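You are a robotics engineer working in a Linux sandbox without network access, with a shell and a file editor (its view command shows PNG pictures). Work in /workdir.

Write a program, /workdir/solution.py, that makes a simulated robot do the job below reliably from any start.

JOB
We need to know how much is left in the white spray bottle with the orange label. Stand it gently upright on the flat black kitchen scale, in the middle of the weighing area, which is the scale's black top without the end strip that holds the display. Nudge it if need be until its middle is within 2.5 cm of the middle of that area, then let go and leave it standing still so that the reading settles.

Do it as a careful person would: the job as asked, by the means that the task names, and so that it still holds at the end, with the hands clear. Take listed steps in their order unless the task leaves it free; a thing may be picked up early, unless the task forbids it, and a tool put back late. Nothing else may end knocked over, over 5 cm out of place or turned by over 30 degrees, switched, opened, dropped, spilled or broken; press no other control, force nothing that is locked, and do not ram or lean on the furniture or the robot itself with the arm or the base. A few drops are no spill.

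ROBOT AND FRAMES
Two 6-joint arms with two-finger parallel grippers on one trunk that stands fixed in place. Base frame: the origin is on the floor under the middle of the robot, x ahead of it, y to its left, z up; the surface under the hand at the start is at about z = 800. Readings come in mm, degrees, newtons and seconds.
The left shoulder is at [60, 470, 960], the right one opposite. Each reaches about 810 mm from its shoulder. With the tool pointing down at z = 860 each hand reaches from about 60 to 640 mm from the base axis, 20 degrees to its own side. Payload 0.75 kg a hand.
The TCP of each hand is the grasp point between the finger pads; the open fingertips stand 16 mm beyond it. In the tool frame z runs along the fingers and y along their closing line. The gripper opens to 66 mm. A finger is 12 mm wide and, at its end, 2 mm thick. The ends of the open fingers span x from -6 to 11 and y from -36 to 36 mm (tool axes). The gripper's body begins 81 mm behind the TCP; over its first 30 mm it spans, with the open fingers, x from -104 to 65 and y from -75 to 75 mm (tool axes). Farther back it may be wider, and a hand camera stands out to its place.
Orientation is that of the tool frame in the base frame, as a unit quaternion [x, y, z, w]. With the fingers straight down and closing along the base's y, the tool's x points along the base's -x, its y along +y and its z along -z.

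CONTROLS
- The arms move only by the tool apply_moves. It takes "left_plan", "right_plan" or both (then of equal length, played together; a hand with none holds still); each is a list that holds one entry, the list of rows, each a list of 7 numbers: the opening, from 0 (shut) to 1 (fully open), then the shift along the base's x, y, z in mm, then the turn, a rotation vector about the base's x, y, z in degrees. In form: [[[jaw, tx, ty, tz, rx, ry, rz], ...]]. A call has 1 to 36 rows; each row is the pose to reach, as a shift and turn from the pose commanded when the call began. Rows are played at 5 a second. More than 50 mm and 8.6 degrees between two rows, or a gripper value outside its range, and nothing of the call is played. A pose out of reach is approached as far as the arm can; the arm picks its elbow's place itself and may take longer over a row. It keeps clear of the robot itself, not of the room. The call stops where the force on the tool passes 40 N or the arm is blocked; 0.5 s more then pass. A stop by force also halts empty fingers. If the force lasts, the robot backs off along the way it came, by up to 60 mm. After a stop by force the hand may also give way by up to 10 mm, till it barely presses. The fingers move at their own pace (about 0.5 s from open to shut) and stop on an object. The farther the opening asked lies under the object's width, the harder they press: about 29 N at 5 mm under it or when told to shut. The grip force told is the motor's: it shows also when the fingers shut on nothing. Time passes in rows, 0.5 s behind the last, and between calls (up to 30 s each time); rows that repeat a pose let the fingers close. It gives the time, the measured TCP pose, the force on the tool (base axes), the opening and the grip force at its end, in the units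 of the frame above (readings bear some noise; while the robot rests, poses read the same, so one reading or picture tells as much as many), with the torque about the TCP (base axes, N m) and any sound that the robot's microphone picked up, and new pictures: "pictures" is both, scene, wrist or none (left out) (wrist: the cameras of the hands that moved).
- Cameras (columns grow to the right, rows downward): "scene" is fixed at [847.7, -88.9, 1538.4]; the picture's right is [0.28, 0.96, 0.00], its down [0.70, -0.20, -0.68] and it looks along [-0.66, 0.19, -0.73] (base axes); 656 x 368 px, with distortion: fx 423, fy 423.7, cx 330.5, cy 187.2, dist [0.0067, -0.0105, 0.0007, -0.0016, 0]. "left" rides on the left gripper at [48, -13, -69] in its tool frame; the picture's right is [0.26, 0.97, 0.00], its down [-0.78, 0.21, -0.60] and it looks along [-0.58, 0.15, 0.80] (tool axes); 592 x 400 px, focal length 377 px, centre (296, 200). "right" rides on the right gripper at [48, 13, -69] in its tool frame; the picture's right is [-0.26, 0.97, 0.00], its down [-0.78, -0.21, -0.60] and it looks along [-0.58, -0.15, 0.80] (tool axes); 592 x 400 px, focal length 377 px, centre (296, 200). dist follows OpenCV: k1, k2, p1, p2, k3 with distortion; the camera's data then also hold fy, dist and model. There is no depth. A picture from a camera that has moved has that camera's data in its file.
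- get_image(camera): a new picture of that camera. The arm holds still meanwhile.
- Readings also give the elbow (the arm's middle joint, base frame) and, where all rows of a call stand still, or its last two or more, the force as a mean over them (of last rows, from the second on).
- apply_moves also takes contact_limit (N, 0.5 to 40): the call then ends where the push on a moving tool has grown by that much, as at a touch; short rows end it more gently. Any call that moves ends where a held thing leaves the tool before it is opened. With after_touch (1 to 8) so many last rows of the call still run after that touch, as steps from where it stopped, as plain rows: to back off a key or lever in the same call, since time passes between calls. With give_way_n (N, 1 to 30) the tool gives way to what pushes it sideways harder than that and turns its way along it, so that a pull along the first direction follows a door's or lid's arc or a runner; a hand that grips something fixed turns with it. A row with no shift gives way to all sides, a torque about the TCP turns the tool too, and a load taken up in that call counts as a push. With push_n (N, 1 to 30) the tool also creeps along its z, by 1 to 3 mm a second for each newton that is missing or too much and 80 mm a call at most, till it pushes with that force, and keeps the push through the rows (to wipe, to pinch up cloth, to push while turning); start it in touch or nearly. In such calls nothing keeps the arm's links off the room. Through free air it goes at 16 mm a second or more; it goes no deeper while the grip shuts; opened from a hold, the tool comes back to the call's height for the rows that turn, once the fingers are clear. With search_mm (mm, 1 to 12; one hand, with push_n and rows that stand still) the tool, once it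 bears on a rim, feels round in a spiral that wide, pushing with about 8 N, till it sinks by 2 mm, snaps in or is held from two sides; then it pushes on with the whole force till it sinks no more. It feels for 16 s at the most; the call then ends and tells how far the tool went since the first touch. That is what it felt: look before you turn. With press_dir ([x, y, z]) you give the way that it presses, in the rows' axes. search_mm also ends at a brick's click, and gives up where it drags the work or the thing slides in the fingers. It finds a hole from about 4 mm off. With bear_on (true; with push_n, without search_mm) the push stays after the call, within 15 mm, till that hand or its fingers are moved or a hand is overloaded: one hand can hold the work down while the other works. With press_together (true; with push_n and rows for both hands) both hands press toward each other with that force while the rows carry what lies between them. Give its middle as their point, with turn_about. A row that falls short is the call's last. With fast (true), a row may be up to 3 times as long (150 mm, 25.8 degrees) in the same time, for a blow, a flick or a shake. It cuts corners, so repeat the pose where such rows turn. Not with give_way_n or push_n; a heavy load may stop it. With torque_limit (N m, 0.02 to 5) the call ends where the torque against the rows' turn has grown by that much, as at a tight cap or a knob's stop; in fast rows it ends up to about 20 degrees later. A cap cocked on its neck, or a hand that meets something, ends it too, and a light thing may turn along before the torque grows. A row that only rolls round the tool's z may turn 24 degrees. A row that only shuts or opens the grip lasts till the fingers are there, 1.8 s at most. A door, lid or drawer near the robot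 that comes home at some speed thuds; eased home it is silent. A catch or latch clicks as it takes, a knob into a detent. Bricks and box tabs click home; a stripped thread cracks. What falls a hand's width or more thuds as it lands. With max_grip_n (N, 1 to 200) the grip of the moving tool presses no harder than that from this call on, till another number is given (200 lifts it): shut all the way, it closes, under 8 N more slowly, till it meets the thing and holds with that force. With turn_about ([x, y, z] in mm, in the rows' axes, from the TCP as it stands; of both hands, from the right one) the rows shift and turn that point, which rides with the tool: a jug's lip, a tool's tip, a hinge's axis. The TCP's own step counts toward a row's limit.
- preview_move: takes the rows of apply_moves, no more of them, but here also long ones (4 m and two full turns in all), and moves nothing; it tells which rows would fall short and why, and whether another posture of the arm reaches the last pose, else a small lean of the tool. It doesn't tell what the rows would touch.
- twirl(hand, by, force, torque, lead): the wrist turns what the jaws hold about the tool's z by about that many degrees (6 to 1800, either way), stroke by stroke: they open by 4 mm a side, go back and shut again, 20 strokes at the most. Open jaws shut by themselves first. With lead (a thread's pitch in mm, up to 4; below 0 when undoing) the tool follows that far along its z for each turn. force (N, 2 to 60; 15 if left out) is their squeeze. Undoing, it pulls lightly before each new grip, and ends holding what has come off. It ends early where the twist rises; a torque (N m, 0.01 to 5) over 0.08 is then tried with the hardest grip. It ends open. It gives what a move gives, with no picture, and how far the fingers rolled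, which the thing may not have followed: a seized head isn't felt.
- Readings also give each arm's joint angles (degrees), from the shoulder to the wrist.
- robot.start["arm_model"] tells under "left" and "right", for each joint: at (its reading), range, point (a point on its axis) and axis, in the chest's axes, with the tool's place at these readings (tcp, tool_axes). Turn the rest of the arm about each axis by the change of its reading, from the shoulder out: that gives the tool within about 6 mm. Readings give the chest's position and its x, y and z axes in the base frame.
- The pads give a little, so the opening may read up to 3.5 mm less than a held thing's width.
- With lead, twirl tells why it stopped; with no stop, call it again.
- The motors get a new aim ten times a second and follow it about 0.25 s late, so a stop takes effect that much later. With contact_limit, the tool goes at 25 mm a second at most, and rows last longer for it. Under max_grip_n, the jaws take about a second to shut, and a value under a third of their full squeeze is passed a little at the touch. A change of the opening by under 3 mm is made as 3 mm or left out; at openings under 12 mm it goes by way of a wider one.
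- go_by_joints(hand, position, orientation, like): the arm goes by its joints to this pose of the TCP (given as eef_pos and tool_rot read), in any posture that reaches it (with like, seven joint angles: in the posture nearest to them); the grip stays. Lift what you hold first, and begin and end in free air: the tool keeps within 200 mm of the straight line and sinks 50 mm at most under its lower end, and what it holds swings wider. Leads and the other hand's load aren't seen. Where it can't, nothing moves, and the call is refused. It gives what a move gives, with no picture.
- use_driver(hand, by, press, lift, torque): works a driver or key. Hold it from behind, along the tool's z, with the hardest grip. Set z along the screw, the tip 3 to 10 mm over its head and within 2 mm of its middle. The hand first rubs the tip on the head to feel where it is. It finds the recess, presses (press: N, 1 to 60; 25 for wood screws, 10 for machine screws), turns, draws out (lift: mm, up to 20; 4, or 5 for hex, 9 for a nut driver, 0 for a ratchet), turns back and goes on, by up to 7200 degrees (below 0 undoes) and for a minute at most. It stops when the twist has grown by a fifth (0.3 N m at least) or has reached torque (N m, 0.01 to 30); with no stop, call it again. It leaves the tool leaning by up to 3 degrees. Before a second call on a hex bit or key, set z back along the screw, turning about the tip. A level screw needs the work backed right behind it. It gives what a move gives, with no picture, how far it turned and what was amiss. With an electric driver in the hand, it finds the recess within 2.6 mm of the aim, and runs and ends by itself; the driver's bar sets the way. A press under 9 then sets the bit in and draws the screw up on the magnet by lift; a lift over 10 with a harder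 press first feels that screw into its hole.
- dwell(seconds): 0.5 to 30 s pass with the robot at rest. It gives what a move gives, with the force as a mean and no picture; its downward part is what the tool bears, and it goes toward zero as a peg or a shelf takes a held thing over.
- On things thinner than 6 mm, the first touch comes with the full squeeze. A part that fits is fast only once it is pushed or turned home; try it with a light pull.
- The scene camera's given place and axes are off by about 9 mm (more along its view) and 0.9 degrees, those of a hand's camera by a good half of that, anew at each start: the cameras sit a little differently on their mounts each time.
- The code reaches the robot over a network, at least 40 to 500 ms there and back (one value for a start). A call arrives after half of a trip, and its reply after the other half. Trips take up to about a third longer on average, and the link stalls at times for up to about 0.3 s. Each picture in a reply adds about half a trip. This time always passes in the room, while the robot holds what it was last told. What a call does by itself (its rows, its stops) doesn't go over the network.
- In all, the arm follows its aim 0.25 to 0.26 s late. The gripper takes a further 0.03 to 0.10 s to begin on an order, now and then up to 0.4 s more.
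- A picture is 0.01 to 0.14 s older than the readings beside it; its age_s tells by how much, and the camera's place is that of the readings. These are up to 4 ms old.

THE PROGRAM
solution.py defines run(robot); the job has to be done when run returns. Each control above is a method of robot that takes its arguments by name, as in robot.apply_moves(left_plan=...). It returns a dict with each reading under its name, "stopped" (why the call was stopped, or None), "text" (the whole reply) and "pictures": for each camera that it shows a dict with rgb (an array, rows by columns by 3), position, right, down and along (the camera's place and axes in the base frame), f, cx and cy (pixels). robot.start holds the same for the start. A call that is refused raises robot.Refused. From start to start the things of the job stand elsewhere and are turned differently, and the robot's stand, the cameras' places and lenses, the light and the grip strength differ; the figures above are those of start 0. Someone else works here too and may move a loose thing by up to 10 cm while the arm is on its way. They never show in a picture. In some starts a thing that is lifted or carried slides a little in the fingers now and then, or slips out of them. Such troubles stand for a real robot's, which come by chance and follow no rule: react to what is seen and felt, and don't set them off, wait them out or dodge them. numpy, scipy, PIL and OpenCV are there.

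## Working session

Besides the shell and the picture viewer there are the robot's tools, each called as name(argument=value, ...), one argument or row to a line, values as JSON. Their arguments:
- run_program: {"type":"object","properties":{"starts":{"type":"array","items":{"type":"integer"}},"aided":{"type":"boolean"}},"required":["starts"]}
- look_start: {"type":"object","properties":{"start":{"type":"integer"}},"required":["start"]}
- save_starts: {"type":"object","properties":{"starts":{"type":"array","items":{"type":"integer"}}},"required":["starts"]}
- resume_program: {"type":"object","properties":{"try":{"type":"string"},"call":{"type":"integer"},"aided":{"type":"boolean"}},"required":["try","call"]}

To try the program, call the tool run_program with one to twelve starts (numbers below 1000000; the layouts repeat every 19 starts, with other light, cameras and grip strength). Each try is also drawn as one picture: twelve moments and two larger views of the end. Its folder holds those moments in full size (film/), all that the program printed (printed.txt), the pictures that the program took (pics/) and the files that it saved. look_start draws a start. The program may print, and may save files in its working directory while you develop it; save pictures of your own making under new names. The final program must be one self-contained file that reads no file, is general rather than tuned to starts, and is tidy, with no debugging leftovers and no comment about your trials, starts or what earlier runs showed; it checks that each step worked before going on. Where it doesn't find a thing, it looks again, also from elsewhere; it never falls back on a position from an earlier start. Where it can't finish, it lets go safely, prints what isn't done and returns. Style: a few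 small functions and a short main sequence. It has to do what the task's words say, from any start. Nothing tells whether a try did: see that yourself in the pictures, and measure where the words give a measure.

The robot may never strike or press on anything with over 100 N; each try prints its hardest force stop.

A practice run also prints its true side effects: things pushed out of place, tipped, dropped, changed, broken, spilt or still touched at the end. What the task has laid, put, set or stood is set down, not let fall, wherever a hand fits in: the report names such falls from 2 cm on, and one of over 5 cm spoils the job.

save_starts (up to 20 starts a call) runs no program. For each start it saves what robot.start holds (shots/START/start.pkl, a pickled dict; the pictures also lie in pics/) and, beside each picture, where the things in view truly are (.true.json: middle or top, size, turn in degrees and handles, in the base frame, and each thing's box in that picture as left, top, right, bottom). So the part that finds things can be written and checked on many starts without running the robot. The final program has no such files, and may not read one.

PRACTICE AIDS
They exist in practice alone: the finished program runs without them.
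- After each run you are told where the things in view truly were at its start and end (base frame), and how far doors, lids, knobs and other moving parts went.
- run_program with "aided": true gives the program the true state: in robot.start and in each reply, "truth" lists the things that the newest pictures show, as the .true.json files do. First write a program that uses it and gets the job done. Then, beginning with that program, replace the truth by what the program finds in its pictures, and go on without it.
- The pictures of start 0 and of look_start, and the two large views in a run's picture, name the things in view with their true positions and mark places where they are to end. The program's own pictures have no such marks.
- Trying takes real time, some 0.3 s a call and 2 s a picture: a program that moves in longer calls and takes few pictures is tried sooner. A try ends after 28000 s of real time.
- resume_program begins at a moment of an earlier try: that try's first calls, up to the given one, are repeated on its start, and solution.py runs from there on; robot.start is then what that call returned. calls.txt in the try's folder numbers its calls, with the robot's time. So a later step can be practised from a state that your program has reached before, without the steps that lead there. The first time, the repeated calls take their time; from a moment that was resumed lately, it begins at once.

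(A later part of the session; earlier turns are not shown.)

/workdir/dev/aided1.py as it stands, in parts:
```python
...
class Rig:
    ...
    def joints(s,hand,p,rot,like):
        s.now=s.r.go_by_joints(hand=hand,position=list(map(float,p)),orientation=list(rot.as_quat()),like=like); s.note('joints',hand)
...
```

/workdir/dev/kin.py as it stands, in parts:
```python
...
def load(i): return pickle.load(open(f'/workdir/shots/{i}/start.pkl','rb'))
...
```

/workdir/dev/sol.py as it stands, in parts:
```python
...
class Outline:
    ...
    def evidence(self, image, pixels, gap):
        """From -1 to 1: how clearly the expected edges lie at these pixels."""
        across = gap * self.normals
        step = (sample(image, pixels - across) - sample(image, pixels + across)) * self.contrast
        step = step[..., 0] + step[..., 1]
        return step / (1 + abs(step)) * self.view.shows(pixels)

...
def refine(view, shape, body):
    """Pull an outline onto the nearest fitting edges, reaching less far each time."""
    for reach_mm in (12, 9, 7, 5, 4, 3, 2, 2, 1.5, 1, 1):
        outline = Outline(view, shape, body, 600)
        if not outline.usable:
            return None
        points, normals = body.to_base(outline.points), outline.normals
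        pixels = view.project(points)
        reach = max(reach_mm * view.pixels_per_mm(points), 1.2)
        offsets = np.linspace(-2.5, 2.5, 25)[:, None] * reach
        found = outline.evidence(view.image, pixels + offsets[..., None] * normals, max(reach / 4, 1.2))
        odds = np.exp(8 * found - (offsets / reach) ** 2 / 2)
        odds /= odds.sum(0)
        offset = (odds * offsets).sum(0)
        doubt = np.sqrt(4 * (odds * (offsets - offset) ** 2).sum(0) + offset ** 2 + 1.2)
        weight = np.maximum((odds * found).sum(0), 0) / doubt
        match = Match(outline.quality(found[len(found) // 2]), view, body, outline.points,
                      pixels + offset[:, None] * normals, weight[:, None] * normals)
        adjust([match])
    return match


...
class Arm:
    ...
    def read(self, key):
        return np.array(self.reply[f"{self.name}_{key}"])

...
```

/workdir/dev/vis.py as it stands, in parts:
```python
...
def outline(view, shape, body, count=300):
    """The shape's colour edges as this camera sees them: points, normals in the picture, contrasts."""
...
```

```bash
cd /workdir && cat -n dev/sol.py | sed -n 320,640p
```

```text
   320	    return matches
   321	
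   322	
   323	def fuse(matches):
   324	    for _ in range(3):
   325	        adjust(matches)
   326	
   327	
   328	def look(robot, *cameras):
   329	    return [View(name, robot.get_image(camera=name)["pictures"][name]) for name in cameras]
   330	
   331	
   332	# precise: one picture from a hand shows both things, so they are well measured against each other.
   333	Sight = namedtuple("Sight", "bottle scale precise")
   334	
   335	
   336	def locate(views, spread, last_bottle=None, last_scale=None):
   337	    """The scale, which sets the cameras right, then the bottle. None if one is missing."""
   338	    if not (scale := find(views, SCALE, last_scale, FLAT)):
   339	        return None
   340	    fuse(scale)
   341	    if not (bottle := find(views, BOTTLE, last_bottle, spread)):
   342	        return None
   343	    fuse(bottle + scale)
   344	    precise = any(a.view is b.view and a.view.on_hand for a in bottle for b in scale)
   345	    return Sight(bottle[0].body, scale[0].body, precise)
   346	
   347	
   348	def measure(sight):
   349	    """The bottle's level way to the goal, its foot's height over the scale, the twist to upright."""
   350	    bottle, scale = sight.bottle, sight.scale
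   351	    way = (scale.position - bottle.to_base(BOTTLE_MIDDLE)) * (1, 1, 0)
   352	    height = bottle.to_base(oval(0, 38, 22))[:, 2].min() - scale.position[2]
   353	    return way, height, np.degrees(np.cross(bottle.axes[:, 2], scale.axes[:, 2]))
   354	
   355	
   356	# ---------------------------------------------------------------- arms
   357	
   358	def tool_axes(heading, pitch):
   359	    """Fingers along the heading and pitched down, closing level, with the camera on top."""
   360	    return Rotation.from_euler("ZYZ", [heading, 90 + pitch, 180], degrees=True).as_matrix()
   361	
   362	
   363	class Arm:
   364	    """One arm, whose readings are corrected by what its camera has last shown."""
   365	
   366	    def __init__(self, robot, name):
   367	        self.robot, self.name, self.reply, self.jaw = robot, name, robot.start, 1.0
   368	        self.side = 1 if name == "left" else -1
   369	        self.shoulder = np.add(robot.start["chest position"], robot.start["arm_model"][name]["point"][1])
   370	        self.sight_line = np.array([-0.58, 0.15 * self.side, 0.80])  # the camera's, in tool axes
   371	        self.shift_error, self.turn_error = np.zeros(3), np.eye(3)
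   372	
   373	    def read(self, key):
   374	        return np.array(self.reply[f"{self.name}_{key}"])
   375	
   376	    @property
   377	    def position(self):
   378	        return self.read("eef_pos") + self.shift_error
   379	
   380	    @property
   381	    def axes(self):
   382	        return self.turn_error @ Rotation.from_quat(self.read("tool_rot")).as_matrix()
   383	
   384	    def calibrate(self, view):
   385	        self.turn_error = turn(view.correction[3:])
   386	        lever = self.read("eef_pos") - view.guess[0]
   387	        self.shift_error = view.correction[:3] + self.turn_error @ lever - lever
   388	
   389	    def shift(self, offset, twist=np.zeros(3), step=20):
   390	        count = int(np.clip(np.ceil(max(length(offset) / step, length(twist) / 6)), 1, 35))
   391	        rows = [[self.jaw, *share * offset, *share * twist]
   392	                for share in np.r_[1:count + 1, count] / count]
   393	        self.reply = self.robot.apply_moves(**{f"{self.name}_plan": [rows]})
   394	
   395	    def move(self, position, axes, step=20):
   396	        """Go straight to a pose, then make up what the soft joints lag by. False if stopped."""
   397	        self.shift(position - self.position,
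   398	                   Rotation.from_matrix(axes @ self.axes.T).as_rotvec(degrees=True), step)
   399	        for _ in range(2):
   400	            if not self.reply["stopped"] and length(position - self.position) > 5:
   401	                self.shift(limited(position - self.position, 25), step=step)
   402	        return not self.reply["stopped"]
   403	
   404	    def swing(self, position, axes):
   405	        """Go by the joints to a pose high over the table. False if refused or stopped."""
   406	        bend = -self.side * np.sign(wrap(bearing(axes[:, 2]) - bearing(position - self.shoulder)))
   407	        try:
   408	            self.reply = self.robot.go_by_joints(
   409	                hand=self.name, position=position.tolist(),
   410	                orientation=Rotation.from_matrix(axes).as_quat().tolist(),
   411	                like=[0, 0, 0, 110, 70 * bend, 100, 70 * bend])
   412	        except self.robot.Refused:
   413	            return False
   414	        return not self.reply["stopped"]
   415	
   416	    def set_jaw(self, *openings):
   417	        for self.jaw in openings:
   418	            self.shift(np.zeros(3))
   419	
   420	    def holding(self):
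   421	        return self.jaw == 0 and 13 < self.read("opening") < 40
   422	
   423	    def rebound(self, stride):
   424	        """How far the pull left in the joints from lifting raises the hand as it reaches out."""
   425	        wrist = self.position - HAND_LENGTH * self.axes[:, 2]
   426	        pull = -3 - self.read("force")[2]
   427	        return max(min(stride @ limited(wrist - self.shoulder, 1), 1.4 * pull), 0)
   428	
   429	    def facing(self, target, heading, pitch, distance):
   430	        """The pose that points the camera at a target, with the TCP so far from it."""
   431	        axes = tool_axes(heading, pitch)
   432	        return target - distance * axes @ self.sight_line, axes
   433	
   434	    def heading_at(self, point, wanted, least, most):
   435	        """The heading nearest to the wanted one that bends the wrist sideways within limits."""
   436	        straight = bearing(point - self.shoulder)
   437	        bend = wrap(wanted - straight)
   438	        return straight + np.copysign(np.clip(abs(bend), least, most), bend)
   439	
   440	
   441	# ---------------------------------------------------------------- steps
   442	
   443	def rise(arm):
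   444	    """Go straight up from the start, tipping the fingers outward to gain the reach for it."""
   445	    outward = limited(np.cross(arm.position - arm.shoulder, UP), 30)
   446	    arm.shift(max(1160 - arm.position[2], 0) * UP, outward)
   447	
   448	
   449	def watch(arm, point, bend=30):
   450	    """Point a free hand's camera at a place on the table, from high enough to clear the bottle."""
   451	    heading = bearing(point - arm.shoulder) - bend * arm.side
   452	    arm.swing(*arm.facing(np.r_[point[:2], TABLE_Z + 190], heading, 5, 340))
   453	
   454	
   455	def overlook(arms, x, y, bend):
   456	    for arm in arms:
   457	        watch(arm, np.array([x, y * arm.side, TABLE_Z]), bend)
   458	
   459	
   460	def survey(robot, arms):
   461	    """Find both things with all cameras as they stand, or else from other viewpoints."""
   462	    for viewpoint in VIEWPOINTS + VIEWPOINTS[:1]:
   463	        sight = locate(look(robot, "scene", "left", "right"), STANDING)
   464	        if sight and (sight.precise or length(measure(sight)[0]) > 100):
   465	            return sight
   466	        overlook(arms, *viewpoint)
   467	    raise Trouble("a standing bottle and the scale were not both found")
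   468	
   469	
   470	def choose_hands(arms, sight):
   471	    """The carrier, on the bottle's side of the scale if that arm reaches, and the watcher."""
   472	    side = np.sign(sight.bottle.position[1] - sight.scale.position[1])
   473	    for carrier, watcher in sorted((arms, arms[::-1]), key=lambda pair: pair[0].side != side):
   474	        if all(length((body.position - carrier.shoulder)[:2]) < REACH for body in sight[:2]):
   475	            return carrier, watcher
   476	    raise Trouble("neither arm reaches both the bottle and the scale")
   477	
   478	
   479	def head_heading(arm, bottle, most_bend):
   480	    """The heading along the spray head, on which the fingers pass either side of the trigger."""
   481	    along = bottle.axes[:, 0] * np.sign(bottle.axes[:, 0] @ (bottle.position - arm.shoulder))
   482	    return arm.heading_at(bottle.position, bearing(along), 15, most_bend)
   483	
   484	
   485	def approach(robot, arm, bottle):
   486	    """Close in on the bottle, looking again at each stage. Returns its pose."""
   487	    for distance, pitch, most_bend, most_change in ((260, 25, 45, 90), (140, GRIP_PITCH, 90, 30),
   488	                                                    (80, GRIP_PITCH, 90, 12)):
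   489	        collar = bottle.to_base(170 * UP)
   490	        pose = arm.facing(collar, head_heading(arm, bottle, most_bend), pitch, distance)
   491	        if not (arm.move if pitch == GRIP_PITCH else arm.swing)(*pose):
   492	            raise Trouble("the hand did not get near the bottle")
   493	        matches = find_near(look(robot, arm.name), BOTTLE, bottle, STANDING, FAINT)
   494	        if matches:
   495	            fuse(matches)
   496	            bottle = matches[0].body
   497	        if not matches or length(bottle.to_base(170 * UP) - collar) > most_change:
   498	            raise Trouble("the bottle is not where it was seen before")
   499	        arm.calibrate(matches[0].view)
   500	    return bottle
   501	
   502	
   503	def grasp(arm, bottle):
   504	    axes = tool_axes(head_heading(arm, bottle, 90), GRIP_PITCH)
   505	    if not arm.move(bottle.to_base(GRIP_HEIGHT * UP) - 2 * axes[:, 2], axes, step=10):
   506	        raise Trouble("the hand was stopped on its way to the bottle's neck")
   507	    arm.set_jaw(0.75, 0.55, 0)
   508	    if not arm.holding():
   509	        raise Trouble("the fingers missed the bottle's neck")
   510	
   511	
   512	def hop(arm, sight):
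   513	    """Take the held bottle one stride toward the goal, keeping it clear and upright."""
   514	    way, height, upright = measure(sight)
   515	    if height < (0.6 if length(way) > 40 else 0.2) * CLEARANCE:
   516	        arm.move(arm.position + (CLEARANCE - height) * UP, arm.axes, step=12)
   517	        return
   518	    stride = limited(way, 60)
   519	    heading = bearing(arm.axes[:, 2])
   520	    final = arm.heading_at(sight.scale.position, heading, 20, 25)
   521	    twist = limited(0.7 * upright, 5) + wrap(final - heading) * 100 / max(length(way), 100) * UP
   522	    sway = np.cross(np.radians(twist), (BOTTLE_MIDDLE[2] - GRIP_HEIGHT) * UP)
   523	    climb = np.clip(height, CLEARANCE, CLEARANCE + 5) - height - arm.rebound(stride)
   524	    arm.shift(stride - sway + climb * UP, twist, step=12)
   525	
   526	
   527	def follow(robot, watcher, bottle, scale):
   528	    """See where the held bottle has got to, moving the watching hand if it is hidden."""
   529	    for bend in (40, 30):
   530	        if sight := locate(look(robot, watcher.name, "scene"), HANGING, bottle, scale):
   531	            return sight
   532	        watch(watcher, scale.position, bend)
   533	    return Sight(bottle, scale, precise=False)
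   534	
   535	
   536	def carry(robot, arm, watcher, sight):
   537	    """Lift the bottle and bring it over the goal, looking after each hop. Returns its height."""
   538	    hang = arm.position[2] - measure(sight)[1]
   539	    misses = 0
   540	    for _ in range(20):
   541	        before = arm.position
   542	        hop(arm, sight)
   543	        if not arm.holding():
   544	            raise Trouble("the bottle slipped out of the fingers")
   545	        expected = Body(sight.bottle.position + arm.position - before,
   546	                        turn(bearing(sight.bottle.axes[:, 0]) * UP), HANGING)
   547	        sight = follow(robot, watcher, expected, sight.scale)
   548	        way, height, upright = measure(sight)
   549	        if sight.precise and length(way) < 8 + 4 * misses and length(upright) < 2.5 + misses:
   550	            return height
   551	        misses += length(way) < TOLERANCE
   552	        if arm.position[2] - height - hang > SLIDE_LIMIT and length(way) > 180:
   553	            raise Trouble("the bottle slid too far in the fingers")
   554	    raise Trouble("the bottle did not come to hang over the middle of the scale")
   555	
   556	
   557	def lower(arm, free_height):
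   558	    """Go down gently till the bottle stands: the hand stops following and is pushed back."""
   559	    arm.shift(-max(free_height - 6, 1) * UP, step=4)
   560	    stalls = 0
   561	    for _ in range(40):
   562	        before = arm.position[2]
   563	        arm.shift(-4 * UP, step=2)
   564	        stalls = stalls + 1 if before - arm.position[2] < 1.2 and arm.read("force")[2] > 2 else 0
   565	        if stalls == 2 or not arm.holding():
   566	            break
   567	
   568	
   569	def withdraw(arm):
   570	    """Open slowly, back straight out from the neck, and rise."""
   571	    if arm.jaw < 1:
   572	        arm.set_jaw(min(arm.read("opening") / 66 + 0.1, 1), 1)
   573	    back = -arm.axes[:, 2]
   574	    arm.shift(100 * back + 40 * UP, step=12)
   575	    arm.shift(50 * back + max(TABLE_Z + 380 - arm.position[2], 0) * UP, -20 * arm.axes[:, 1])
   576	
   577	
   578	def place(robot, carrier, watcher, sight):
   579	    """Try to move the bottle onto the scale. After a setback too, it is set down and let go."""
   580	    watch(watcher, sight.scale.position)
   581	    height = 0
   582	    try:
   583	        bottle = approach(robot, carrier, sight.bottle)
   584	        grasp(carrier, bottle)
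   585	        height = carry(robot, carrier, watcher, Sight(bottle, sight.scale, precise=False))
   586	    except Trouble as trouble:
   587	        print(f"Setback: {trouble}.")
   588	    if carrier.holding():
   589	        lower(carrier, height)
   590	    withdraw(carrier)
   591	
   592	
   593	def in_place(sight):
   594	    way, height, upright = measure(sight)
   595	    return length(way) < TOLERANCE and abs(height) < 12 and length(upright) < 6
   596	
   597	
   598	def run(robot):
   599	    arms = Arm(robot, "left"), Arm(robot, "right")
   600	    try:
   601	        for arm in arms:
   602	            rise(arm)
   603	        overlook(arms, *VIEWPOINTS[0])
   604	        sight = survey(robot, arms)
   605	        for _ in range(5):
   606	            place(robot, *choose_hands(arms, sight), sight)
   607	            robot.dwell(seconds=2)
   608	            sight = survey(robot, arms)
   609	            if in_place(sight):
   610	                print(f"Done: the bottle stands {length(measure(sight)[0]):.0f} mm off the middle.")
   611	                return
   612	        raise Trouble("every attempt failed")
   613	    except (Trouble, robot.Refused) as trouble:
   614	        print(f"Not done, the bottle is not seen in the middle of the scale: {trouble}.")
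```

```bash
cd /workdir && python - <<'EOF'
p='dev/sol.py'
s=open(p).read()
s=s.replace('''        found = outline.evidence(view.image, pixels + offsets[..., None] * normals, max(reach / 4, 1.2))
''','''        probes = pixels + offsets[..., None] * normals
        found = outline.evidence(view.image, probes, max(reach / 4, 1.2))
''')
s=s.replace('''    """The bottle's level way to the goal, its foot's height over the scale, the twist to upright."""
''','''    """The bottle's level way to the goal, its height over the scale, and its twist to upright."""
''')
s=s.replace('''        self.shoulder = np.add(robot.start["chest position"], robot.start["arm_model"][name]["point"][1])
''','''        joints = np.array(robot.start["arm_model"][name]["point"])
        self.shoulder = joints[1] + robot.start["chest position"]
''')
s=s.replace('''    except Trouble as trouble:
        print(f"Setback: {trouble}.")
''','''    except (Trouble, robot.Refused) as trouble:
        print(f"Setback: {trouble}.")
''')
open(p,'w').write(s)
EOF
awk 'length>100{print FILENAME": "FNR": "length}' dev/sol.py
python - <<'EOF'
import pickle,glob,numpy as np
f=sorted(glob.glob('/workdir/shots/*/start.pkl'))[0]
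s=pickle.load(open(f,'rb'))
print(np.array(s['arm_model']['left']['point']), s['chest position'])
EOF
cp dev/sol.py solution.py && python -c "import solution" && python -m pyflakes solution.py 2>/dev/null; wc -l solution.py; grep -n -i -E "truth|open\(|pickle|imwrite" solution.py
```

```text
[[ 60.  470.  -48. ]
 [ 60.  470.    0. ]
 [ 60.  470.    0. ]
 [126.8 389.1 287.3]
 [254.1 235.  279.9]
 [317.8 158.  276.2]
 [316.8 158.8 171.5]] [-0.1, 0.1, 960.0]
616 solution.py
```

run_program(
  starts=[1000,1001,1002,1003,1004,1005,1006,1007,1008,1009,1010,1011],
)

```text
start 1000: the program ran to its end; ended at 93 s after 52 calls; force stops 0; side effects: none; picture: runs/016_start1000/film.png
truly, at the start (base frame, mm): alcohol spray bottle middle [482.0, 152.0, 912.0], turned -90.0 degrees; kitchen scale pan top [443.0, -100.0, 818.0], turned -90.0 degrees; kitchen scale tare button middle [339.0, -155.0, 819.0], slid to -0.0 (shut 0.0, open 2.0); kitchen scale middle [425.0, -100.0, 809.0], turned -90.0 degrees; lime middle [405.0, 747.0, 824.0]; kiwi middle [332.0, 824.0, 823.0]; egg cup middle [440.0, 670.0, 831.0], turned -90.0 degrees; plum middle [419.0, 829.0, 824.0]; dial middle [395.0, -320.0, 848.0], turned to 0.0 degrees (shut 0.0, open 355.0); alcohol spray bottle trigger middle [482.0, 183.0, 980.0], turned to -0.0 degrees (shut 0.0, open 20.0); kitchen timer middle [395.0, -320.0, 817.0], turned -90.0 degrees; cereal bowl middle [570.0, 775.0, 834.0], turned -90.0 degrees; small brown mushroom middle [633.0, 598.0, 820.0], turned 109.0 degrees
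truly, at the end (base frame, mm): alcohol spray bottle middle [445.0, -98.0, 930.0], turned -82.0 degrees; kitchen scale pan top [443.0, -100.0, 818.0], turned -90.0 degrees; alcohol spray bottle trigger middle [441.0, -67.0, 998.0], turned to -0.0 degrees (shut 0.0, open 20.0); dial middle [395.0, -320.0, 848.0], turned to 0.0 degrees (shut 0.0, open 355.0); kitchen timer middle [395.0, -320.0, 817.0], turned -90.0 degrees; kitchen scale middle [425.0, -100.0, 809.0], turned -90.0 degrees; kitchen scale tare button middle [339.0, -155.0, 819.0], slid to -0.0 (shut 0.0, open 2.0)
truly, parts that move: kitchen scale tare button slides from 0 (shut) to 2 (open) mm: -0 at the start, -0 to -0 on the way, -0 at the end; dial turns from 0 (shut) to 355 (open) degrees: 0 at the start, 0 to 0 on the way, 0 at the end; alcohol spray bottle trigger turns from 0 (shut) to 20 (open) degrees: -0 at the start, -0 to -0 on the way, -0 at the end
Done: the bottle stands 4 mm off the middle.

start 1001: the program ran to its end; ended at 83 s after 49 calls; force stops 0; side effects: none; picture: runs/016_start1001/film.png
truly, at the start (base frame, mm): alcohol spray bottle middle [349.0, 54.0, 912.0], turned -90.0 degrees; kitchen scale pan top [388.0, -183.0, 818.0], turned -90.0 degrees; alcohol spray bottle trigger middle [349.0, 84.0, 980.0], turned to -0.0 degrees (shut 0.0, open 20.0); dial middle [340.0, -403.0, 848.0], turned to 0.0 degrees (shut 0.0, open 355.0); kitchen scale tare button middle [284.0, -238.0, 819.0], slid to -0.0 (shut 0.0, open 2.0); kitchen scale middle [370.0, -183.0, 809.0], turned -90.0 degrees; kitchen timer middle [340.0, -403.0, 817.0], turned -90.0 degrees; egg middle [549.0, 274.0, 834.0], turned -167.0 degrees; large foam sheet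 middle [699.0, -36.0, 807.0], turned -90.0 degrees; brown mushroom middle [725.0, -30.0, 833.0], turned -90.0 degrees; small brown mushroom middle [575.0, 391.0, 821.0], turned -50.0 degrees
truly, at the end (base frame, mm): alcohol spray bottle middle [388.0, -183.0, 930.0], turned -88.0 degrees; kitchen scale pan top [388.0, -183.0, 818.0], turned -90.0 degrees; alcohol spray bottle trigger middle [387.0, -152.0, 998.0], turned to -0.0 degrees (shut 0.0, open 20.0); dial middle [340.0, -403.0, 848.0], turned to 0.0 degrees (shut 0.0, open 355.0); kitchen timer middle [340.0, -403.0, 817.0], turned -90.0 degrees; kitchen scale middle [370.0, -183.0, 809.0], turned -90.0 degrees; kitchen scale tare button middle [284.0, -238.0, 819.0], slid to -0.0 (shut 0.0, open 2.0)
truly, parts that move: alcohol spray bottle trigger turns from 0 (shut) to 20 (open) degrees: -0 at the start, -0 to -0 on the way, -0 at the end; dial turns from 0 (shut) to 355 (open) degrees: 0 at the start, 0 to 0 on the way, 0 at the end; kitchen scale tare button slides from 0 (shut) to 2 (open) mm: -0 at the start, -0 to -0 on the way, -0 at the end
Done: the bottle stands 4 mm off the middle.

start 1002: the program ran to its end; ended at 80 s after 49 calls; force stops 0; side effects: none; picture: runs/016_start1002/film.png
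truly, at the start (base frame, mm): alcohol spray bottle middle [369.0, 253.0, 912.0], turned -90.0 degrees; kitchen scale pan top [357.0, -50.0, 818.0], turned -90.0 degrees; alcohol spray bottle trigger middle [369.0, 284.0, 980.0], turned to -0.0 degrees (shut 0.0, open 20.0); kitchen scale middle [339.0, -50.0, 809.0], turned -90.0 degrees; kitchen scale tare button middle [253.0, -105.0, 819.0], slid to -0.0 (shut 0.0, open 2.0); dial middle [309.0, -270.0, 848.0], turned to 0.0 degrees (shut 0.0, open 355.0); kitchen timer middle [309.0, -270.0, 817.0], turned -90.0 degrees; egg middle [518.0, 407.0, 834.0], turned -167.0 degrees; large foam sheet middle [668.0, 97.0, 807.0], turned -90.0 degrees; brown mushroom middle [694.0, 103.0, 833.0], turned -90.0 degrees; small brown mushroom middle [544.0, 524.0, 821.0], turned -50.0 degrees
truly, at the end (base frame, mm): alcohol spray bottle middle [358.0, -50.0, 930.0], turned -89.0 degrees; alcohol spray bottle trigger middle [358.0, -19.0, 998.0], turned to -0.0 degrees (shut 0.0, open 20.0); dial middle [309.0, -270.0, 848.0], turned to 0.0 degrees (shut 0.0, open 355.0); kitchen scale middle [339.0, -50.0, 809.0], turned -90.0 degrees; kitchen timer middle [309.0, -270.0, 817.0], turned -90.0 degrees; kitchen scale tare button middle [253.0, -105.0, 819.0], slid to -0.0 (shut 0.0, open 2.0)
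truly, parts that move: alcohol spray bottle trigger turns from 0 (shut) to 20 (open) degrees: -0 at the start, -0 to -0 on the way, -0 at the end; kitchen scale tare button slides from 0 (shut) to 2 (open) mm: -0 at the start, -0 to -0 on the way, -0 at the end; dial turns from 0 (shut) to 355 (open) degrees: 0 at the start, 0 to 0 on the way, 0 at the end
Done: the bottle stands 5 mm off the middle.

start 1003: the program ran to its end; ended at 68 s after 53 calls; force stops 0; side effects: none; picture: runs/016_start1003/film.png
truly, at the start (base frame, mm): alcohol spray bottle middle [353.0, 250.0, 912.0], turned -90.0 degrees; kitchen scale pan top [325.0, -100.0, 818.0], turned -90.0 degrees; alcohol spray bottle trigger middle [353.0, 281.0, 980.0], turned to -0.0 degrees (shut 0.0, open 20.0); kitchen scale middle [307.0, -100.0, 809.0], turned -90.0 degrees; kitchen scale tare button middle [221.0, -155.0, 819.0], slid to -0.0 (shut 0.0, open 2.0); dial middle [277.0, -320.0, 848.0], turned to 0.0 degrees (shut 0.0, open 355.0); kitchen timer middle [277.0, -320.0, 817.0], turned -90.0 degrees; egg middle [486.0, 357.0, 834.0], turned -167.0 degrees; large foam sheet middle [636.0, 47.0, 807.0], turned -90.0 degrees; brown mushroom middle [662.0, 53.0, 833.0], turned -90.0 degrees
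truly, at the end (base frame, mm): alcohol spray bottle middle [326.0, -99.0, 930.0], turned -88.0 degrees; kitchen scale pan top [325.0, -100.0, 818.0], turned -90.0 degrees; alcohol spray bottle trigger middle [325.0, -68.0, 998.0], turned to -0.0 degrees (shut 0.0, open 20.0); dial middle [277.0, -320.0, 848.0], turned to 0.0 degrees (shut 0.0, open 355.0); kitchen scale middle [307.0, -100.0, 809.0], turned -90.0 degrees; kitchen timer middle [277.0, -320.0, 817.0], turned -90.0 degrees; kitchen scale tare button middle [221.0, -155.0, 819.0], slid to -0.0 (shut 0.0, open 2.0)
truly, parts that move: alcohol spray bottle trigger turns from 0 (shut) to 20 (open) degrees: -0 at the start, -0 to -0 on the way, -0 at the end; kitchen scale tare button slides from 0 (shut) to 2 (open) mm: -0 at the start, -0 to -0 on the way, -0 at the end; dial turns from 0 (shut) to 355 (open) degrees: 0 at the start, 0 to 0 on the way, 0 at the end
Done: the bottle stands 3 mm off the middle.

start 1004: the program ran to its end; ended at 73 s after 49 calls; force stops 0; side effects: none; picture: runs/016_start1004/film.png
truly, at the start (base frame, mm): alcohol spray bottle middle [420.0, 85.0, 912.0], turned -90.0 degrees; kitchen scale pan top [509.0, -100.0, 818.0], turned -90.0 degrees; alcohol spray bottle trigger middle [420.0, 116.0, 980.0], turned to -0.0 degrees (shut 0.0, open 20.0); kitchen scale tare button middle [405.0, -155.0, 819.0], slid to -0.0 (shut 0.0, open 2.0); dial middle [461.0, -320.0, 848.0], turned to 0.0 degrees (shut 0.0, open 355.0); kitchen scale middle [491.0, -100.0, 809.0], turned -90.0 degrees; kitchen timer middle [461.0, -320.0, 817.0], turned -90.0 degrees
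truly, at the end (base frame, mm): alcohol spray bottle middle [510.0, -95.0, 930.0], turned -78.0 degrees; alcohol spray bottle trigger middle [504.0, -65.0, 998.0], turned to -0.0 degrees (shut 0.0, open 20.0); dial middle [461.0, -320.0, 848.0], turned to 0.0 degrees (shut 0.0, open 355.0); kitchen timer middle [461.0, -320.0, 817.0], turned -90.0 degrees; kitchen scale middle [491.0, -100.0, 809.0], turned -90.0 degrees; kitchen scale tare button middle [405.0, -155.0, 819.0], slid to -0.0 (shut 0.0, open 2.0)
truly, parts that move: alcohol spray bottle trigger turns from 0 (shut) to 20 (open) degrees: -0 at the start, -0 to -0 on the way, -0 at the end; kitchen scale tare button slides from 0 (shut) to 2 (open) mm: -0 at the start, -0 to -0 on the way, -0 at the end; dial turns from 0 (shut) to 355 (open) degrees: 0 at the start, 0 to 0 on the way, 0 at the end
Done: the bottle stands 3 mm off the middle.

start 1005: the program ran to its end; ended at 71 s after 46 calls; force stops 0; side effects: none; picture: runs/016_start1005/film.png
truly, at the start (base frame, mm): alcohol spray bottle middle [321.0, -19.0, 912.0], turned -90.0 degrees; kitchen scale pan top [388.0, -199.0, 818.0], turned -90.0 degrees; alcohol spray bottle trigger middle [321.0, 12.0, 980.0], turned to -0.0 degrees (shut 0.0, open 20.0); dial middle [340.0, -419.0, 848.0], turned to 0.0 degrees (shut 0.0, open 355.0); kitchen scale tare button middle [284.0, -254.0, 819.0], slid to -0.0 (shut 0.0, open 2.0); kitchen timer middle [340.0, -419.0, 817.0], turned -90.0 degrees; kitchen scale middle [370.0, -199.0, 809.0], turned -90.0 degrees; egg middle [549.0, 258.0, 834.0], turned -167.0 degrees
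truly, at the end (base frame, mm): alcohol spray bottle middle [389.0, -193.0, 930.0], turned -89.0 degrees; alcohol spray bottle trigger middle [388.0, -162.0, 998.0], turned to -0.0 degrees (shut 0.0, open 20.0); dial middle [340.0, -419.0, 848.0], turned to 0.0 degrees (shut 0.0, open 355.0); kitchen timer middle [340.0, -419.0, 817.0], turned -90.0 degrees; kitchen scale middle [370.0, -199.0, 809.0], turned -90.0 degrees; kitchen scale tare button middle [284.0, -254.0, 819.0], slid to -0.0 (shut 0.0, open 2.0)
truly, parts that move: alcohol spray bottle trigger turns from 0 (shut) to 20 (open) degrees: -0 at the start, -0 to -0 on the way, -0 at the end; dial turns from 0 (shut) to 355 (open) degrees: 0 at the start, 0 to 0 on the way, 0 at the end; kitchen scale tare button slides from 0 (shut) to 2 (open) mm: -0 at the start, -0 to -0 on the way, -0 at the end
Done: the bottle stands 1 mm off the middle.

start 1006: the program ran to its end; ended at 86 s after 54 calls; force stops 0; side effects: none; picture: runs/016_start1006/film.png
truly, at the start (base frame, mm): alcohol spray bottle middle [344.0, 281.0, 912.0], turned -90.0 degrees; kitchen scale pan top [388.0, -44.0, 818.0], turned -90.0 degrees; alcohol spray bottle trigger middle [344.0, 312.0, 980.0], turned to -0.0 degrees (shut 0.0, open 20.0); kitchen scale middle [370.0, -44.0, 809.0], turned -90.0 degrees; kitchen scale tare button middle [284.0, -99.0, 819.0], slid to -0.0 (shut 0.0, open 2.0); dial middle [340.0, -264.0, 848.0], turned to 0.0 degrees (shut 0.0, open 355.0); kitchen timer middle [340.0, -264.0, 817.0], turned -90.0 degrees; egg middle [549.0, 413.0, 834.0], turned -167.0 degrees; small brown mushroom middle [575.0, 530.0, 821.0], turned -50.0 degrees; large foam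 sheet middle [699.0, 103.0, 807.0], turned -90.0 degrees
truly, at the end (base frame, mm): alcohol spray bottle middle [389.0, -40.0, 930.0], turned -82.0 degrees; kitchen scale pan top [388.0, -44.0, 818.0], turned -90.0 degrees; alcohol spray bottle trigger middle [385.0, -10.0, 998.0], turned to -0.0 degrees (shut 0.0, open 20.0); dial middle [340.0, -264.0, 848.0], turned to 0.0 degrees (shut 0.0, open 355.0); kitchen timer middle [340.0, -264.0, 817.0], turned -90.0 degrees; kitchen scale middle [370.0, -44.0, 809.0], turned -90.0 degrees; kitchen scale tare button middle [284.0, -99.0, 819.0], slid to -0.0 (shut 0.0, open 2.0)
truly, parts that move: alcohol spray bottle trigger turns from 0 (shut) to 20 (open) degrees: -0 at the start, -0 to -0 on the way, -0 at the end; kitchen scale tare button slides from 0 (shut) to 2 (open) mm: -0 at the start, -0 to -0 on the way, -0 at the end; dial turns from 0 (shut) to 355 (open) degrees: 0 at the start, 0 to 0 on the way, 0 at the end
Done: the bottle stands 3 mm off the middle.

start 1007: the simulator could not run this start; take another

start 1008: the program ran to its end; ended at 66 s after 47 calls; force stops 0; side effects: none; picture: runs/016_start1008/film.png
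truly, at the start (base frame, mm): alcohol spray bottle middle [426.0, 182.0, 912.0], turned -90.0 degrees; kitchen scale pan top [480.0, -50.0, 818.0], turned -90.0 degrees; alcohol spray bottle trigger middle [426.0, 213.0, 980.0], turned to -0.0 degrees (shut 0.0, open 20.0); kitchen scale tare button middle [376.0, -105.0, 819.0], slid to -0.0 (shut 0.0, open 2.0); dial middle [432.0, -270.0, 848.0], turned to 0.0 degrees (shut 0.0, open 355.0); kitchen scale middle [462.0, -50.0, 809.0], turned -90.0 degrees; kitchen timer middle [432.0, -270.0, 817.0], turned -90.0 degrees; egg middle [640.0, 407.0, 834.0], turned -167.0 degrees
truly, at the end (base frame, mm): alcohol spray bottle middle [482.0, -47.0, 930.0], turned -80.0 degrees; alcohol spray bottle trigger middle [477.0, -17.0, 998.0], turned to -0.0 degrees (shut 0.0, open 20.0); dial middle [432.0, -270.0, 848.0], turned to 0.0 degrees (shut 0.0, open 355.0); kitchen timer middle [432.0, -270.0, 817.0], turned -90.0 degrees; kitchen scale middle [462.0, -50.0, 809.0], turned -90.0 degrees; kitchen scale tare button middle [376.0, -105.0, 819.0], slid to -0.0 (shut 0.0, open 2.0)
truly, parts that move: alcohol spray bottle trigger turns from 0 (shut) to 20 (open) degrees: -0 at the start, -0 to -0 on the way, -0 at the end; kitchen scale tare button slides from 0 (shut) to 2 (open) mm: -0 at the start, -0 to -0 on the way, -0 at the end; dial turns from 0 (shut) to 355 (open) degrees: 0 at the start, 0 to 0 on the way, 0 at the end
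Done: the bottle stands 1 mm off the middle.

start 1009: the program ran to its end; ended at 74 s after 52 calls; force stops 0; side effects: none; picture: runs/016_start1009/film.png
truly, at the start (base frame, mm): alcohol spray bottle middle [358.0, 243.0, 912.0], turned -90.0 degrees; kitchen scale pan top [492.0, -50.0, 818.0], turned -90.0 degrees; alcohol spray bottle trigger middle [358.0, 274.0, 980.0], turned to -0.0 degrees (shut 0.0, open 20.0); kitchen scale tare button middle [388.0, -105.0, 819.0], slid to -0.0 (shut 0.0, open 2.0); kitchen scale middle [474.0, -50.0, 809.0], turned -90.0 degrees; dial middle [444.0, -270.0, 848.0], turned to 0.0 degrees (shut 0.0, open 355.0); kitchen timer middle [444.0, -270.0, 817.0], turned -90.0 degrees
truly, at the end (base frame, mm): alcohol spray bottle middle [492.0, -46.0, 930.0], turned -73.0 degrees; alcohol spray bottle trigger middle [483.0, -17.0, 998.0], turned to -0.0 degrees (shut 0.0, open 20.0); dial middle [444.0, -270.0, 848.0], turned to 0.0 degrees (shut 0.0, open 355.0); kitchen timer middle [444.0, -270.0, 817.0], turned -90.0 degrees; kitchen scale middle [474.0, -50.0, 809.0], turned -90.0 degrees; kitchen scale tare button middle [388.0, -105.0, 819.0], slid to -0.0 (shut 0.0, open 2.0)
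truly, parts that move: alcohol spray bottle trigger turns from 0 (shut) to 20 (open) degrees: -0 at the start, -0 to -0 on the way, -0 at the end; kitchen scale tare button slides from 0 (shut) to 2 (open) mm: -0 at the start, -0 to -0 on the way, -0 at the end; dial turns from 0 (shut) to 355 (open) degrees: 0 at the start, 0 to 0 on the way, 0 at the end
Done: the bottle stands 1 mm off the middle.

start 1010: the program ran to its end; ended at 126 s after 79 calls; force stops 0; side effects: none; picture: runs/016_start1010/film.png
truly, at the start (base frame, mm): alcohol spray bottle middle [364.0, 275.0, 912.0], turned -90.0 degrees; kitchen scale pan top [334.0, -50.0, 818.0], turned -90.0 degrees; alcohol spray bottle trigger middle [364.0, 306.0, 980.0], turned to -0.0 degrees (shut 0.0, open 20.0); kitchen scale middle [316.0, -50.0, 809.0], turned -90.0 degrees; kitchen scale tare button middle [230.0, -105.0, 819.0], slid to -0.0 (shut 0.0, open 2.0); egg middle [495.0, 407.0, 834.0], turned -167.0 degrees; dial middle [286.0, -270.0, 848.0], turned to 0.0 degrees (shut 0.0, open 355.0); small brown mushroom middle [521.0, 524.0, 821.0], turned -50.0 degrees; kitchen timer middle [286.0, -270.0, 817.0], turned -90.0 degrees; small brown mushroom middle [551.0, 560.0, 820.0], turned 42.0 degrees; mushroom punnet middle [546.0, 585.0, 825.0], turned -90.0 degrees; white mushroom middle [588.0, 555.0, 818.0], turned -132.0 degrees; white mushroom middle [566.0, 620.0, 819.0], turned 10.0 degrees; small brown mushroom middle [524.0, 648.0, 820.0], turned 109.0 degrees; large foam sheet middle [645.0, 97.0, 807.0], turned -90.0 degrees; egg cup middle [440.0, 720.0, 831.0], turned -90.0 degrees
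truly, at the end (base frame, mm): alcohol spray bottle middle [335.0, -49.0, 930.0], turned -84.0 degrees; alcohol spray bottle trigger middle [332.0, -19.0, 998.0], turned to -0.0 degrees (shut 0.0, open 20.0); dial middle [286.0, -270.0, 848.0], turned to 0.0 degrees (shut 0.0, open 355.0); kitchen timer middle [286.0, -270.0, 817.0], turned -90.0 degrees; kitchen scale middle [316.0, -50.0, 809.0], turned -90.0 degrees; kitchen scale tare button middle [230.0, -105.0, 819.0], slid to -0.0 (shut 0.0, open 2.0)
truly, parts that move: alcohol spray bottle trigger turns from 0 (shut) to 20 (open) degrees: -0 at the start, -0 to -0 on the way, -0 at the end; kitchen scale tare button slides from 0 (shut) to 2 (open) mm: -0 at the start, -0 to -0 on the way, -0 at the end; dial turns from 0 (shut) to 355 (open) degrees: 0 at the start, 0 to 0 on the way, 0 at the end
Setback: the bottle slid too far in the fingers.
Done: the bottle stands 5 mm off the middle.

start 1011: the program ran to its end; ended at 70 s after 49 calls; force stops 0; side effects: none; picture: runs/016_start1011/film.png
truly, at the start (base frame, mm): alcohol spray bottle middle [294.0, 16.0, 912.0], turned -90.0 degrees; kitchen scale pan top [431.0, -150.0, 818.0], turned -90.0 degrees; dial middle [383.0, -370.0, 848.0], turned to 0.0 degrees (shut 0.0, open 355.0); kitchen scale tare button middle [327.0, -205.0, 819.0], slid to -0.0 (shut 0.0, open 2.0); kitchen timer middle [383.0, -370.0, 817.0], turned -90.0 degrees; kitchen scale middle [413.0, -150.0, 809.0], turned -90.0 degrees; egg middle [591.0, 307.0, 834.0], turned -167.0 degrees
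truly, at the end (base frame, mm): alcohol spray bottle middle [435.0, -150.0, 930.0], turned -86.0 degrees; alcohol spray bottle trigger middle [433.0, -119.0, 998.0], turned to -0.0 degrees (shut 0.0, open 20.0); dial middle [383.0, -370.0, 848.0], turned to 0.0 degrees (shut 0.0, open 355.0); kitchen timer middle [383.0, -370.0, 817.0], turned -90.0 degrees; kitchen scale middle [413.0, -150.0, 809.0], turned -90.0 degrees; kitchen scale tare button middle [327.0, -205.0, 819.0], slid to -0.0 (shut 0.0, open 2.0)
truly, parts that move: dial turns from 0 (shut) to 355 (open) degrees: 0 at the start, 0 to 0 on the way, 0 at the end; kitchen scale tare button slides from 0 (shut) to 2 (open) mm: -0 at the start, -0 to -0 on the way, -0 at the end; alcohol spray bottle trigger turns from 0 (shut) to 20 (open) degrees: -0 at the start, -0 to -0 on the way, -0 at the end
Done: the bottle stands 5 mm off the middle.
```

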